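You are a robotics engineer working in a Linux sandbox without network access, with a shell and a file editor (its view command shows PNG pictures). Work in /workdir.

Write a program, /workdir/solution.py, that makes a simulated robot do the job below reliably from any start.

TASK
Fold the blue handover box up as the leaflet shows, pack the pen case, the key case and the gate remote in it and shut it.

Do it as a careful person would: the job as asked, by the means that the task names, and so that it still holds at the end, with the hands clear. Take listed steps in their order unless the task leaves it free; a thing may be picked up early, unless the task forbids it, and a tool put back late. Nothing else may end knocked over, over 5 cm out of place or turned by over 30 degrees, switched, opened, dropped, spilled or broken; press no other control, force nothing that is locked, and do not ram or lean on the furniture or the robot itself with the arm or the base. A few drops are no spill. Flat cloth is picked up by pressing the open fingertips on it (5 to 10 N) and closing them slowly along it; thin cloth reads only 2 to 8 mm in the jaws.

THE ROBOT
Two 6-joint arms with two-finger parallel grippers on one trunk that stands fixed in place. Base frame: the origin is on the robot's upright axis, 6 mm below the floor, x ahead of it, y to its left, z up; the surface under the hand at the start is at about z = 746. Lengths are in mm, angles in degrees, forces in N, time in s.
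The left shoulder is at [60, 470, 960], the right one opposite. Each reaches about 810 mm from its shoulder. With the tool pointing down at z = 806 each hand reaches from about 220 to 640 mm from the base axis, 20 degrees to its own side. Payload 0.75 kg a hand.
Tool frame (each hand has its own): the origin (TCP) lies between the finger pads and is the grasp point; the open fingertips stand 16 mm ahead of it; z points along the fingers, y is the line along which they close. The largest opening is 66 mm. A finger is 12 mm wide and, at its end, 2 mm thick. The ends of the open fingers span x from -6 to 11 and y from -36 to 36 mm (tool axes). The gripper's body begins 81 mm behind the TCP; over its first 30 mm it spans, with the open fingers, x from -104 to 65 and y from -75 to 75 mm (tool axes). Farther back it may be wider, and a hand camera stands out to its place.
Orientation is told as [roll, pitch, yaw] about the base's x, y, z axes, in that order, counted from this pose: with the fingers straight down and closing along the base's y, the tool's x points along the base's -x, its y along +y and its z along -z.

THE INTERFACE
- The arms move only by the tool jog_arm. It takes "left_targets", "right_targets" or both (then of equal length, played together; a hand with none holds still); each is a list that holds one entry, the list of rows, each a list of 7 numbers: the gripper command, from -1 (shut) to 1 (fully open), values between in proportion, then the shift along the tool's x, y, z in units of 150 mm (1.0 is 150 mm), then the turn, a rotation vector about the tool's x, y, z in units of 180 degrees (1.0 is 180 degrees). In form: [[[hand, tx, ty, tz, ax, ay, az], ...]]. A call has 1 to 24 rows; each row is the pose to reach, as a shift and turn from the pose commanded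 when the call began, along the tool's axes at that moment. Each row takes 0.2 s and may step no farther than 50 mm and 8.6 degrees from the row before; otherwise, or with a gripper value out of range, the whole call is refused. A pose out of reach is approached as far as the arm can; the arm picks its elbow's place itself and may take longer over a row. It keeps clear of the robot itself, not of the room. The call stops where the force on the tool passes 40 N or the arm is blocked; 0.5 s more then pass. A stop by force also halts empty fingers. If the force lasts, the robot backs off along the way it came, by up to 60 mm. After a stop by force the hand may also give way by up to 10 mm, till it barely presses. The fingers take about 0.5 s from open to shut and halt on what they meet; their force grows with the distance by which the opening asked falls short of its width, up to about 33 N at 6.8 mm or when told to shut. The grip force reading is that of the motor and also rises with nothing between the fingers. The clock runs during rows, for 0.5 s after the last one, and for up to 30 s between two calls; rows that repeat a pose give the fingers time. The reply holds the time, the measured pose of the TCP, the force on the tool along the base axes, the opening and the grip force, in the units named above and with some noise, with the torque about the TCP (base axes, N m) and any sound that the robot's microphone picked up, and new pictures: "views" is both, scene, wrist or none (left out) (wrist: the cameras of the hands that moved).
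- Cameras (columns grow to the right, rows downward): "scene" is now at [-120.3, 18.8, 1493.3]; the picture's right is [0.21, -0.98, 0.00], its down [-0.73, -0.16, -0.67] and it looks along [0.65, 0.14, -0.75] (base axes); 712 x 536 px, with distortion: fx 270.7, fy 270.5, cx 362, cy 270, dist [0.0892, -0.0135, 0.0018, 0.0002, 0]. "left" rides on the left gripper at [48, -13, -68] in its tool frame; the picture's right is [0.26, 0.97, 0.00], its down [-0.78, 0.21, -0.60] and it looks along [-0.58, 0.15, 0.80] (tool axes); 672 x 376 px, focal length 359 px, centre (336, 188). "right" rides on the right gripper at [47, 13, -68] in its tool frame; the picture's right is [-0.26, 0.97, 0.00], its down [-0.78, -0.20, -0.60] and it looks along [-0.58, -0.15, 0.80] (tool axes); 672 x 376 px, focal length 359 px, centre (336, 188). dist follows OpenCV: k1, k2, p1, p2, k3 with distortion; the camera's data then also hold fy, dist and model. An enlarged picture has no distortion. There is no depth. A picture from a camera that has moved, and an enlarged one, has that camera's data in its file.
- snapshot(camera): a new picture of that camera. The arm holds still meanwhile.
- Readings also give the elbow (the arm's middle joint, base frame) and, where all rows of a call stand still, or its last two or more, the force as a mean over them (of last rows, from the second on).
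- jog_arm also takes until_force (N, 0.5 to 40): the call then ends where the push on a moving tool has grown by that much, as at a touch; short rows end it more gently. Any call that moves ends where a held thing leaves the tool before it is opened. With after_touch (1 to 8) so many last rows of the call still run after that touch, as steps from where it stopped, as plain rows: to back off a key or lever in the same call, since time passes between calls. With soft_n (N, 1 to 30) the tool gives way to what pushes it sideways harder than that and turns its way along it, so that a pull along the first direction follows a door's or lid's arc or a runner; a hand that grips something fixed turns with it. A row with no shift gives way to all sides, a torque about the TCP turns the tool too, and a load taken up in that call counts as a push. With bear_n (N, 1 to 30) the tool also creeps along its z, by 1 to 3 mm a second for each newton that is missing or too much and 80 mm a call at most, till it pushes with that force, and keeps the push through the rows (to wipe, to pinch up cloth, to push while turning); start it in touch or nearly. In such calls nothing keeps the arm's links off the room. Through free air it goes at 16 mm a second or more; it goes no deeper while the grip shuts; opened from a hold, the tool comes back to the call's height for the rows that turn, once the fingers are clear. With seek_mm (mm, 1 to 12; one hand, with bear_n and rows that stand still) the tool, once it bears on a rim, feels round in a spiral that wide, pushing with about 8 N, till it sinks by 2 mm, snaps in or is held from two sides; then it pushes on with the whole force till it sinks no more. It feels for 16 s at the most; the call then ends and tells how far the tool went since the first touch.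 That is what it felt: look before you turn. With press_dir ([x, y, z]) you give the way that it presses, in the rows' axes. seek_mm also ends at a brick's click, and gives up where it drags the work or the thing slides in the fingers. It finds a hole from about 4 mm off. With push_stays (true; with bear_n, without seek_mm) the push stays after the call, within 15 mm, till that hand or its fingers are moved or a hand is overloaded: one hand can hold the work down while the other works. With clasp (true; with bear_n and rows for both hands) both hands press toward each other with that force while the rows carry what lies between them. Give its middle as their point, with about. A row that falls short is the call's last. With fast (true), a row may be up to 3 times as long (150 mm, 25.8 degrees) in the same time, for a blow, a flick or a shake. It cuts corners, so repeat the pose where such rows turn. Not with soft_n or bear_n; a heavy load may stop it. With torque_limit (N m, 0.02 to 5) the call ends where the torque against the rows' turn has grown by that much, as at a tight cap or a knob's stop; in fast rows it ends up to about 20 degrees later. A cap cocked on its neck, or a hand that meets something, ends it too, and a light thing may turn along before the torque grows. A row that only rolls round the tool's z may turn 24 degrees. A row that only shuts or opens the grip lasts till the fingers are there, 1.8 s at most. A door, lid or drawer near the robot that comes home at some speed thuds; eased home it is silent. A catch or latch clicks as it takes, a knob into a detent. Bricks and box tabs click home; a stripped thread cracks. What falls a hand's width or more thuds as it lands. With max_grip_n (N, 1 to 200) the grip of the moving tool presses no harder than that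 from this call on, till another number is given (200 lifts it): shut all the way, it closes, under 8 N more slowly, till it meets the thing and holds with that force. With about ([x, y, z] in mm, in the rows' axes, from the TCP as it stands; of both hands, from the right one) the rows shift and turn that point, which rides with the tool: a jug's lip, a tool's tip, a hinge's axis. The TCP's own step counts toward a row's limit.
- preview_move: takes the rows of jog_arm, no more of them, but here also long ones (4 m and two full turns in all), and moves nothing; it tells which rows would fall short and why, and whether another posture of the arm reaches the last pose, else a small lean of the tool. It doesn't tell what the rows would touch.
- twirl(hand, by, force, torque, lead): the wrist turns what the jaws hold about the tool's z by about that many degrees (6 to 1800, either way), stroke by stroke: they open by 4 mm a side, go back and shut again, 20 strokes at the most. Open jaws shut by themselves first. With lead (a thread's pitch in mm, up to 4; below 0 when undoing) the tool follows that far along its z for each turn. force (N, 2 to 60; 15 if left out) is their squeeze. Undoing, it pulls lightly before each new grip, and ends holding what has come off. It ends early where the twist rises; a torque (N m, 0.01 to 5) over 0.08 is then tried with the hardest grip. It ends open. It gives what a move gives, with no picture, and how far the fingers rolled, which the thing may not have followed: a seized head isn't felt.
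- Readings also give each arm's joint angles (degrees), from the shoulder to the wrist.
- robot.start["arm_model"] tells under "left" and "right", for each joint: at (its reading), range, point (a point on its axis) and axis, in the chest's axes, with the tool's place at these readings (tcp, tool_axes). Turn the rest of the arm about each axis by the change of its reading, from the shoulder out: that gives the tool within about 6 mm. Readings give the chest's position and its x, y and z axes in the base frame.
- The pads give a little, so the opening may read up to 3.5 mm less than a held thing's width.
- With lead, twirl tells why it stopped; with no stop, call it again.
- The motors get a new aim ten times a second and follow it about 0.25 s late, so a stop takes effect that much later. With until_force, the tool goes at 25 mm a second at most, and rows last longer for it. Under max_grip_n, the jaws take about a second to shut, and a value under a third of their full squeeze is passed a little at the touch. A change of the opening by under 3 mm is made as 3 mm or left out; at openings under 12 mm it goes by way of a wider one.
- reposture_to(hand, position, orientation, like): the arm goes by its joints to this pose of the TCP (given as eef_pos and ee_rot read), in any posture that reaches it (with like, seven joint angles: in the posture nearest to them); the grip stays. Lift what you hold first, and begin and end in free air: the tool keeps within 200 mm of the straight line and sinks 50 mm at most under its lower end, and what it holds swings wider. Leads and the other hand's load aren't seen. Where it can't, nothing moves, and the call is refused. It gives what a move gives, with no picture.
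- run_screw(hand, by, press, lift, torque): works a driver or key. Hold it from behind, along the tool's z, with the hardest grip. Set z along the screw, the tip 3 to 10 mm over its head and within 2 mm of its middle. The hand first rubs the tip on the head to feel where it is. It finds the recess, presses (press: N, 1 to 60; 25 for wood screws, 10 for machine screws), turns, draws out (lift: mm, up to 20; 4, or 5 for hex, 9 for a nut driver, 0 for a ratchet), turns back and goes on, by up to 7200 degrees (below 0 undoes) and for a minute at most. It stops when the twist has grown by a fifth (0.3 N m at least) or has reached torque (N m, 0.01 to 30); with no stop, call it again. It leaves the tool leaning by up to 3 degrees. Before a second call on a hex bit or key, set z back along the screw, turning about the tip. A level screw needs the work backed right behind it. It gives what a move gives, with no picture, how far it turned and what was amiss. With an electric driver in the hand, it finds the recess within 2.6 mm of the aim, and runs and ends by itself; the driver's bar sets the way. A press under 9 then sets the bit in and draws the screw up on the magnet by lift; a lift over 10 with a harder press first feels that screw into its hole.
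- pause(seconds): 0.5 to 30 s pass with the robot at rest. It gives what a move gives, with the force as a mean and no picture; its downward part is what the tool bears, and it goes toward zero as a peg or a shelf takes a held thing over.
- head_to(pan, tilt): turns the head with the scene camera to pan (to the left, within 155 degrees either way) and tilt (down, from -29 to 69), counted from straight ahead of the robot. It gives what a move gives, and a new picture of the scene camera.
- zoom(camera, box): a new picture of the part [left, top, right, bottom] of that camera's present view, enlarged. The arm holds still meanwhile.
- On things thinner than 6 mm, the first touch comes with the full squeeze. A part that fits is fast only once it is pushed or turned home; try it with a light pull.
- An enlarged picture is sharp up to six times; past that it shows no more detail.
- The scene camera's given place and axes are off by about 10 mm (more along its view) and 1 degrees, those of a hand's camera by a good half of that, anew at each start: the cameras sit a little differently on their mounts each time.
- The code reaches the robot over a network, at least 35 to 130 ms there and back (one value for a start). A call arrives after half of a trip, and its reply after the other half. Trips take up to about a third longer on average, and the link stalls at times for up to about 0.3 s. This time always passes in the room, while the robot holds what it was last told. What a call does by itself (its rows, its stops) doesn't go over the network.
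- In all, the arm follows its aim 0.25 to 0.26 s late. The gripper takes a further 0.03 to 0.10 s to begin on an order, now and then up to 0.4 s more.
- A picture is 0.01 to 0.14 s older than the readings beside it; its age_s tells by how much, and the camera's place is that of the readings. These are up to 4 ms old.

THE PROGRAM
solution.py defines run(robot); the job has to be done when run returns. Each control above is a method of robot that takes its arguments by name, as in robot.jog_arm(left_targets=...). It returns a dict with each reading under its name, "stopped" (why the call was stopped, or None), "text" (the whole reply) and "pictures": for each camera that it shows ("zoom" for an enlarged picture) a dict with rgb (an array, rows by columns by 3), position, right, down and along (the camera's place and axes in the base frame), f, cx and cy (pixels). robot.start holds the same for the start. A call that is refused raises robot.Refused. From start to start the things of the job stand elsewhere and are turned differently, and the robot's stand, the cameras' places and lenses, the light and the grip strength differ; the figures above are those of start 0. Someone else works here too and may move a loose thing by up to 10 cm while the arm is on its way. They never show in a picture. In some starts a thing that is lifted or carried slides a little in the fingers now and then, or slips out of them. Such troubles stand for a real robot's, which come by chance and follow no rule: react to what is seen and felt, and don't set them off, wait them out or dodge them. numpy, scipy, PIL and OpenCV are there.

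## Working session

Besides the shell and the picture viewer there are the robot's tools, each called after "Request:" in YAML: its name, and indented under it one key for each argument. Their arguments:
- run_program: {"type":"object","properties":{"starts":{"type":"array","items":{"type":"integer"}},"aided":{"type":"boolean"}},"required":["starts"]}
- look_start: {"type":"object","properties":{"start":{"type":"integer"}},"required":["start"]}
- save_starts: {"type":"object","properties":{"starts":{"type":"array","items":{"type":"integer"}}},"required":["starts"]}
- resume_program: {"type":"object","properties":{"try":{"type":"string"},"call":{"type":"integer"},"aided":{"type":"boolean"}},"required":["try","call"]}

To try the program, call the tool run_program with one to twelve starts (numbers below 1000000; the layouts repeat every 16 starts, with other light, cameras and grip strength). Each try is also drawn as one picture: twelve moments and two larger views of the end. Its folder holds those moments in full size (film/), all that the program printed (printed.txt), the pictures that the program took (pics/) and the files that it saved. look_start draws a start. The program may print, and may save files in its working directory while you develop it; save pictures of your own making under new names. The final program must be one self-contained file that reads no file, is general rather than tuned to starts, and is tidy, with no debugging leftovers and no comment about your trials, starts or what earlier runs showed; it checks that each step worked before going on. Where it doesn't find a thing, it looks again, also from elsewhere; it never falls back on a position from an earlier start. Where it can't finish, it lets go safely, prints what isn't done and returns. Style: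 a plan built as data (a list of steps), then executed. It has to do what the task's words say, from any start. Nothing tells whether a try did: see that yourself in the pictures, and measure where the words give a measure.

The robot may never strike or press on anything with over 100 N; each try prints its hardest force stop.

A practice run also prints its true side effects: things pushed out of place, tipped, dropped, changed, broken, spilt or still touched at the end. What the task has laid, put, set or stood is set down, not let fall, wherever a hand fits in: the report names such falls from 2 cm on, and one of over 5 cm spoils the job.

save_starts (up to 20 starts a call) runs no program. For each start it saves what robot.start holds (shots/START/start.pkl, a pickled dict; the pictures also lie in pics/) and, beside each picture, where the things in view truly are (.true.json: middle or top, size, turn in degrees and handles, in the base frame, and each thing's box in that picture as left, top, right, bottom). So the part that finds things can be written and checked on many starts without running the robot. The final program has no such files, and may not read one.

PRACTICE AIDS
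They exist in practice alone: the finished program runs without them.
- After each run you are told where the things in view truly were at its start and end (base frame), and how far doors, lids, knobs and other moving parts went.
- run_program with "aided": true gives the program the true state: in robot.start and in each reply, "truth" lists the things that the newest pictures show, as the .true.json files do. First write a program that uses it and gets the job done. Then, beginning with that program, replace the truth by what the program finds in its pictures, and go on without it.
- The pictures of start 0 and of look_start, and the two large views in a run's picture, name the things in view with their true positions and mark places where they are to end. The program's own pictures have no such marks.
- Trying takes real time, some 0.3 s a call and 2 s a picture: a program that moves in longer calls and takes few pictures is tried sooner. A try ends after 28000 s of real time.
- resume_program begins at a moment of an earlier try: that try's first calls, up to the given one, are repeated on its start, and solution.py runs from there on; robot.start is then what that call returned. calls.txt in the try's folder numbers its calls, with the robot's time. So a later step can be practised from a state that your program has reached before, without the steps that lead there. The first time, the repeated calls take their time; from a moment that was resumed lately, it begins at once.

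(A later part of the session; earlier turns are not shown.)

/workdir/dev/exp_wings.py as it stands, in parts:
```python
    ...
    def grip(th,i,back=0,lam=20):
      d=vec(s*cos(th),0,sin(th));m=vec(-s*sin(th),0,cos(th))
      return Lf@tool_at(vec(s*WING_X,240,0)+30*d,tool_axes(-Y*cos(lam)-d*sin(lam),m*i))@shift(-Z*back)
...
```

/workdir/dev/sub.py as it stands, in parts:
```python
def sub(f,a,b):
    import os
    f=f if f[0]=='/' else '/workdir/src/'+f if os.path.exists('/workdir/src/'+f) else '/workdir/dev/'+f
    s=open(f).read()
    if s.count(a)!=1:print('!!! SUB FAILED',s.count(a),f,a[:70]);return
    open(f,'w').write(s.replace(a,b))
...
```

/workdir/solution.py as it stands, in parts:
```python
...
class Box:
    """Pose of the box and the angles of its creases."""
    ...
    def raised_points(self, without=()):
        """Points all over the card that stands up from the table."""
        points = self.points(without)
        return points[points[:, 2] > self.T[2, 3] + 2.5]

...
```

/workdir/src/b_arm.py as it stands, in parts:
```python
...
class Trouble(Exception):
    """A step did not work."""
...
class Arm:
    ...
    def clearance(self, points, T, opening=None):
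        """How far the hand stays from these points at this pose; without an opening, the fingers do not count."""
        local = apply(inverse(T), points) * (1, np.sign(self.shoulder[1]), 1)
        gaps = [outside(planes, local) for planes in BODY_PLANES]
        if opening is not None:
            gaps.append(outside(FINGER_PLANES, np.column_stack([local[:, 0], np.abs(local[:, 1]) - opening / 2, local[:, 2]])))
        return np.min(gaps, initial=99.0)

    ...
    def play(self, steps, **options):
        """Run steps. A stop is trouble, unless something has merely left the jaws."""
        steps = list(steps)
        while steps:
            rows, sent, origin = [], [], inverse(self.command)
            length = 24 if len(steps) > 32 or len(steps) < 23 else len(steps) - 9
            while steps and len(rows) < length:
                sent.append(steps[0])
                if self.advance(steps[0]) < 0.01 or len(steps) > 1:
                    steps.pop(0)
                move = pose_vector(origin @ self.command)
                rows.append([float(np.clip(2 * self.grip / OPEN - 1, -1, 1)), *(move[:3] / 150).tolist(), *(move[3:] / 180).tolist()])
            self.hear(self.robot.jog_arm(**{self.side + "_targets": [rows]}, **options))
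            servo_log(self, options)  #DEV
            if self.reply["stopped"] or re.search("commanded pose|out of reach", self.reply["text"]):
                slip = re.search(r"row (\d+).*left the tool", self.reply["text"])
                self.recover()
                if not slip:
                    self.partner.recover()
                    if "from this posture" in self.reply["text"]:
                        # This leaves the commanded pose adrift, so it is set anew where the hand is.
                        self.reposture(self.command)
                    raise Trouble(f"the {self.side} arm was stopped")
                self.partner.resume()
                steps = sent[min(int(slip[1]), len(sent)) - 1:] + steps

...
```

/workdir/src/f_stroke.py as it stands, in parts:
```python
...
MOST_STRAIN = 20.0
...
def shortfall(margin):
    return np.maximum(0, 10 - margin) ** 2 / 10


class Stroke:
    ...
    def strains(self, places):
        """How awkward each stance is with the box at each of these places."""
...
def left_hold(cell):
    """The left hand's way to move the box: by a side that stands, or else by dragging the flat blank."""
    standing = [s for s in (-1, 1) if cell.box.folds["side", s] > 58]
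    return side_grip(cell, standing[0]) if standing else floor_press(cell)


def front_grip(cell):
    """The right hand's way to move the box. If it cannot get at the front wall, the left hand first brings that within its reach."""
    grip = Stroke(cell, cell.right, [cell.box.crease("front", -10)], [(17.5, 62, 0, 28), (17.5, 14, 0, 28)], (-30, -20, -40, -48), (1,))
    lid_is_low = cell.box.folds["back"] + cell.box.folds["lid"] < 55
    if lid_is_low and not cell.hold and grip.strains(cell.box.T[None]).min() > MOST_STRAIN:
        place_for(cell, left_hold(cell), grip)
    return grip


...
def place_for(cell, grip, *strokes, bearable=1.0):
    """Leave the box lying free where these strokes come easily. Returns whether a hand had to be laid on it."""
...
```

```bash
cd /workdir && cp final_v4.py solution.py; set -- $(ls runs | tail -2); echo $1; grep -v "rolled\|stroke" runs/$1/log.txt | cut -c1-170; echo $2; grep -E "^==|While|TXT|plan|DONE|Error" runs/$2/log.txt | cut -c1-200
```

```text
123_start242
[1 0s] look  208/284 [401. 138.] 32 T=90.0(66.8) I=90.0(113.2)
[1 0s] start tip [-24.7 -74.    4.3] F [-2.7 -1.8 13.4] w 8.0 28.3 box[394, 134, 750],32,t0 L=88.2 R=88.2 LF=89.7 LB=86.4 F=90.1 T=66.8 I=113.2
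[1 0s] start tip [-8.3 35.8  3.6] F [-0.4 -1.8 16.2] w 0.0 21.8 box[394, 134, 750],32,t0 
== 15 roll the inner wall over into its slots
[15 1352s] look  545/740 [399. 142.] 32 F=53.4 T=34.1 I=71.0
[22 1364s] look  428/617 [407. 145.] 32 RF=90.0(84.6)
[38 1396s] clamp tip [-15.1 -65.6  28.1] F [7.8 6.8 7.9] w 44.4 27.8 box[403, 143, 750],32,t0 
While trying to roll the inner wall over into its slots: the right hand missed the card
[39 1396s] trouble tip [-5.2 37.   3.6] F [ 0.3 -2.  18.7] w 0.0 21.8 box[403, 143, 750],32,t0 
[52 1420s] look  555/802 [408. 153.] 33 F=47.0 T=58.1 I=40.2
[58 1432s] look  439/680 [416. 157.] 32 RF=90.0(84.8) T=57.8(27.2) I=40.3(67.1)
[71 1460s] clamp tip [-13.8 -64.7  28.4] F [4.9 5.5 8.8] w 44.8 24.9 box[411, 156, 750],33,t0 
While trying to roll the inner wall over into its slots: the right hand missed the card
[72 1460s] trouble tip [-5.9 36.1  3.6] F [ 2.8 -2.1 18. ] w 0.0 22.5 box[411, 156, 750],33,t0 
[85 1484s] look  595/788 [416. 165.] 34 F=47.8 T=58.1 I=44.0
  plan 0.6 [401. 120.] 24 [0.0, 0.0, 0.0, 0.0, 0.0]
[95 1503s] clamp tip [-91.6 -15.3  26.3] F [ 0.3 -0.8  2.1] w 2.1 27.9 box[412, 162, 750],34,t0 L=92.0 R=86.7 LF=89.4 RF=84.7 F=51.3 T=31.2 I=67.1
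[100 1511s] look  384/494 [404. 123.] 25 RF=90.0(84.6) T=58.5(31.2) I=44.7(67.1)
[108 1524s] look  469/636 [404. 123.] 25 RF=90.0(84.6) T=57.8(31.2) I=44.7(67.1)
[122 1553s] clamp tip [-21.  -75.3   4.7] F [3.2 3.5 1.5] w 8.0 24.6 box[397, 118, 750],25,t0 
[124 1561s] rocked 8 tip [-20.9 -75.1   4.3] F [-6.1 -3.9  9.1] w 8.4 25.0 box[397, 118, 750],25,t0 
[128 1568s] clamp tip [-34.3 -75.5  19.2] F [6.8 5.4 0. ] w 8.0 28.1 box[398, 118, 750],25,t0 T=63.3 I=116.5
[134 1578s] look  318/424 [406. 123.] 26 T=90.0(63.0) I=90.0(116.7)
[140 1588s] weighed tip [ 68.6 -75.   56.1] F [-3.3 -6.5 29.5] w 0.0 20.1 box[400, 119, 750],25,t0 
[141 1590s] clamp tip [-34.2 -74.3  18.8] F [-4.2 -2.9  1.9] w 8.0 27.7 box[400, 119, 750],25,t0 
[143 1597s] rocked 8 tip [-34.2 -73.8  15.7] F [-1.  -1.1  5.3] w 8.4 27.9 box[400, 120, 750],25,t0 T=71.5 I=108.7
[144 1601s] rocked 14 tip [-35.7 -74.1  11.9] F [4.4 1.4 5.9] w 8.4 27.7 box[399, 120, 750],25,t0 T=77.7 I=102.7
  TXT 145 heard: click, click
[145 1605s] rocked 20 tip [-37.9 -73.9   7.2] F [ 1.5  0.1 12.3] w 8.4 28.3 box[399, 120, 750],25,t0 T=80.8 I=99.7
[152 1616s] look  348/420 [407. 125.] 25 T=90.0(81.3) I=90.0(99.2)
[153 1618s] opened tip [-36.6 -76.1   6.6] F [-3.3 -2.8  1.8] w 26.2 0.1 box[400, 121, 750],25,t0 
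[161 1634s] top tip [-18.7 -71.5  55.4] F [ 1.7  1.2 21.5] w 0.0 20.3 box[400, 121, 750],24,t0 T=82.2 I=96.9
[170 1655s] look  0/0 [406. 123.] 25 F=90.0 T=90.0 I=90.0
   cpu 9 clock 1655 box[399, 119, 750],24,t0 
SAVED 15 at call 170
== 16 square the left back ear
[171 1655s] look  485/558 [406. 123.] 25 L=87.2 LB=85.4
   cpu 0 clock 1655 box[399, 119, 750],24,t0 
SAVED 16 at call 171
== 17 square the right back ear
[172 1655s] look  484/557 [406. 123.] 25 R=90.0 RB=88.5(88.5)
   cpu 0 clock 1655 box[399, 119, 750],24,t0 
SAVED 17 at call 172
ALL DONE box[399, 119, 750],24,t0 L~88.9 R~88.9 LF~89.6 RF~89.9 LB~86.3 RB=88.5 F~89.5 T~82.3 I~96.9 B~-0.1 lid=0.1 flap=0.0 LW=0.1 RW=0.4
124_start246
== 20 crease the left wing well
  plan 0.8 [411. 127.] 12 [0.0, 0.0]
  plan 5.4 [458. 123.] 0 [3.4, 1.3]
== 21 fold in the lid's right wing
  plan 2.9 [426. 130.] 12 [0.3, 0.0]
== 22 crease the right wing well
  plan 1.3 [430. 146.] 32 [0.3, 0.5]
== 23 fold in the lid's flap
== 24 pack the pen case
  plan 13.1 [387. 116.] 12 [0.0, 9.6]
While trying to pack the pen case: the pen case is not in the hand
== 25 pack the key case
== 26 pack the gate remote
== 27 draw nearer and pack what lay too far off
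== 28 see that all three lie in the box
== 29 shut the lid
  plan 0.2 [395. 118.] 2 [0.0, 0.0, 0.0]
ALL DONE box[394, 116, 741],2,t0 L~91.4 R~89.7 LF~89.6 LB~89.5 RB~89.5 F~89.5 T~85.5 I~93.7 B~87.7 lid~94.8 flap~84.9 LW~94.9 RW~95.1
```

```bash
cd /workdir && bash dev/ed.sh <<'E'
sub('f_stroke.py','''    lid_is_low = cell.box.folds["back"] + cell.box.folds["lid"] < 55
    if lid_is_low and not cell.hold and grip.strains(cell.box.T[None]).min() > MOST_STRAIN:
        place_for(cell, left_hold(cell), grip)
''','''    if not cell.hold and grip.strains(cell.box.T[None]).min() > MOST_STRAIN:
        by_side, card = left_hold(cell), Box(np.eye(4), cell.box.folds).raised_points()
        by_side.bias += [shortfall(min(cell.left.clearance(card, T) for T in poses)) for poses in by_side.poses]
        place_for(cell, by_side, grip)
''')
sub('b_arm.py','''            if self.reply["stopped"] or re.search("commanded pose|out of reach", self.reply["text"]):
''','''            notice = re.search(".*(commanded pose|out of reach).*", self.reply["text"])
            if self.reply["stopped"] or notice:
''')
sub('b_arm.py','''raise Trouble(f"the {self.side} arm was stopped")''','''raise Trouble(f"the {self.side} arm was stopped: {self.reply['stopped'] or notice[0]}")''')
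E
cat dev/final.sh; bash dev/final.sh; cp solution.py final_v5.py; diff final_v4.py final_v5.py | grep -c '^[<>]'; python3 -m pyflakes solution.py 2>&1 | head; awk 'length>140' solution.py | wc -l; (timeout 500 bash dev/dry.sh "2" "6") | tail -30
```

```text
#!/bin/bash
cd /workdir; cat src/*.py | grep -v '#DEV' > solution.py; python3 -m py_compile solution.py; python3 -m pyflakes solution.py 2>/dev/null; wc -l solution.py
2313 solution.py
89
python3.13: No module named pyflakes
0
##### 2 [401. 182.] 13 tray [ 342. -160.]
Traceback (most recent call last):
  File "/workdir/dev/dry.py", line 52, in <module>
    try:step(c,*args);break
        ~~~~^^^^^^^^^
  File "<string>", line 1558, in raise_side
  File "<string>", line 1548, in side_angle
AttributeError: 'Cell' object has no attribute 'lifts'. Did you mean: 'left'?
##### 6 [448. 215.] 17 tray [405. -97.]
Traceback (most recent call last):
  File "/workdir/dev/dry.py", line 52, in <module>
    try:step(c,*args);break
        ~~~~^^^^^^^^^
  File "<string>", line 1558, in raise_side
  File "<string>", line 1548, in side_angle
AttributeError: 'Cell' object has no attribute 'lifts'. Did you mean: 'left'?
```

```bash
cd /workdir && cmp solution.py final_v5.py && python3 -m py_compile solution.py && wc -l solution.py && python3 -m pyflakes solution.py 2>/dev/null; diff final_v4.py final_v5.py
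```

```text
2313 solution.py
389c389,390
<             if self.reply["stopped"] or re.search("commanded pose|out of reach", self.reply["text"]):
---
>             notice = re.search(".*(commanded pose|out of reach).*", self.reply["text"])
>             if self.reply["stopped"] or notice:
394c395,398
<                     raise Trouble(f"the {self.side} arm was stopped")
---
>                     if "from this posture" in self.reply["text"]:
>                         # This leaves the commanded pose adrift, so it is set anew where the hand is.
>                         self.reposture(self.command)
>                     raise Trouble(f"the {self.side} arm was stopped: {self.reply['stopped'] or notice[0]}")
1303a1308,1312
>     def rise(self, height):
>         """Take pressing fingertips gently up off the card."""
>         self.arm.unload()
>         self.arm.follow([Goal(shift(Z * z) @ self.arm.target, 0) for z in (2, 5, 10, height)])
> 
1306d1314
<         self.arm.unload()
1307a1316
>             self.arm.unload()
1311c1320
<             self.arm.follow([Goal(shift(Z * height) @ self.arm.target, 0) for height in (2, 5, 10, 65)])
---
>             self.rise(65)
1338c1347,1353
<     return Stroke(cell, cell.right, [cell.box.crease("front", -10)], [(17.5, 62, 0, 28), (17.5, 14, 0, 28)], (-30, -20, -40, -48), (1,))
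---
>     """The right hand's way to move the box. If it cannot get at the front wall, the left hand first brings that within its reach."""
>     grip = Stroke(cell, cell.right, [cell.box.crease("front", -10)], [(17.5, 62, 0, 28), (17.5, 14, 0, 28)], (-30, -20, -40, -48), (1,))
>     if not cell.hold and grip.strains(cell.box.T[None]).min() > MOST_STRAIN:
>         by_side, card = left_hold(cell), Box(np.eye(4), cell.box.folds).raised_points()
>         by_side.bias += [shortfall(min(cell.left.clearance(card, T) for T in poses)) for poses in by_side.poses]
>         place_for(cell, by_side, grip)
>     return grip
1675a1691,1692
> # The left fingertips come down on the wall's top from inside the box.
> WEIGHING = [(60, 75, 30, 0), (2.5, 58, 30, 0), (2.5, 52, 30, 0), (2.5, 52, 30, 0, 23)]
1680,1681c1697,1698
< def anchor_for(cell, stroke):
<     """Place the box for a stroke of the right hand, and hold its floor down with the left."""
---
> def anchor_for(cell, *strokes):
>     """Place the box for strokes at the front wall, and hold its floor down with the left hand."""
1683c1700
<         if stroke.strains(cell.box.T[None]).min() < 1.5:
---
>         if all(stroke.strains(cell.box.T[None]).min() < 1.5 for stroke in strokes):
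1688c1705
<     place_for(cell, left_hold(cell), anchor, stroke)
---
>     place_for(cell, left_hold(cell), anchor, *strokes)
1733c1750,1786
< def seat_tabs(arm, stance):
---
> def regrip(arm, stance):
>     arm.jaws(15, 3)
>     arm.move(stance.pose(11, 18, 0, 15))
> 
> 
> def weighing_stroke(cell, inner):
>     return Stroke(cell, cell.left, [cell.box.crease("front", 72)], WEIGHING, (22,), (inner,))
> 
> 
> def work_down_with_help(cell, stance):
>     """Work the wall down at its near end, while the left hand leaves the floor and weighs on the far end of its top."""
>     left, right = cell.arms
>     stroke = weighing_stroke(cell, np.sign(left.tool[:3, 1] @ stance.frame[:3, 0]))
>     top, near_end = stroke.stances[stroke.easiest()], stance.moved(shift(-20 * cell.box.T[:3, 0]))
>     regrip(right, near_end)
>     clamp(right)
>     right.unload()
>     cell.box = cell.box.folded(LOCKED)
>     cell.hold.rise(65)
>     left.move(cell.box.T @ top.pose(*WEIGHING[0]))
>     cell.glance({})
>     top = top.moved(cell.box.T)
>     left.move(top.pose(*WEIGHING[1]))
>     left.settle(1)
>     left.follow(top.path(*WEIGHING[1:], spacing=2))
>     if top.tip(left)[2] < 46:
>         raise Trouble("the left hand missed the wall's top")
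>     work_down(right, near_end)
>     if not right.clicks:
>         regrip(right, near_end)
>         work_down(right, near_end)
>     cell.hold.rise(20)
>     left.move(top.pose(*WEIGHING[0]))
>     cell.glance({})
> 
> 
> def seat_tabs(cell, stance, with_help):
1735c1788,1789
<     for count in range(3):
---
>     arm, place = cell.right, cell.box.T
>     for count in range(1 if with_help else 3):
1737,1738c1791
<             arm.jaws(15, 3)
<             arm.move(stance.pose(11, 18, 0, 15))
---
>             regrip(arm, stance)
1741a1795,1797
>     if with_help and not arm.clicks:
>         work_down_with_help(cell, stance)
>         stance = stance.moved(cell.box.T @ inverse(place))
1772c1828,1829
<     keys = ROLLING_AGAIN if folds["front"] > 35 and folds["top"] + folds["inner"] > 90 else ROLLING
---
>     again = bool(folds["front"] > 35 and folds["top"] + folds["inner"] > 90)
>     keys = ROLLING_AGAIN if again else ROLLING
1774c1831
<     anchor_for(cell, stroke)
---
>     anchor_for(cell, stroke, *[weighing_stroke(cell, inner) for inner in (1, -1) if again])
1782c1839
<     seat_tabs(arm, stance)
---
>     seat_tabs(cell, stance, with_help=again)
```

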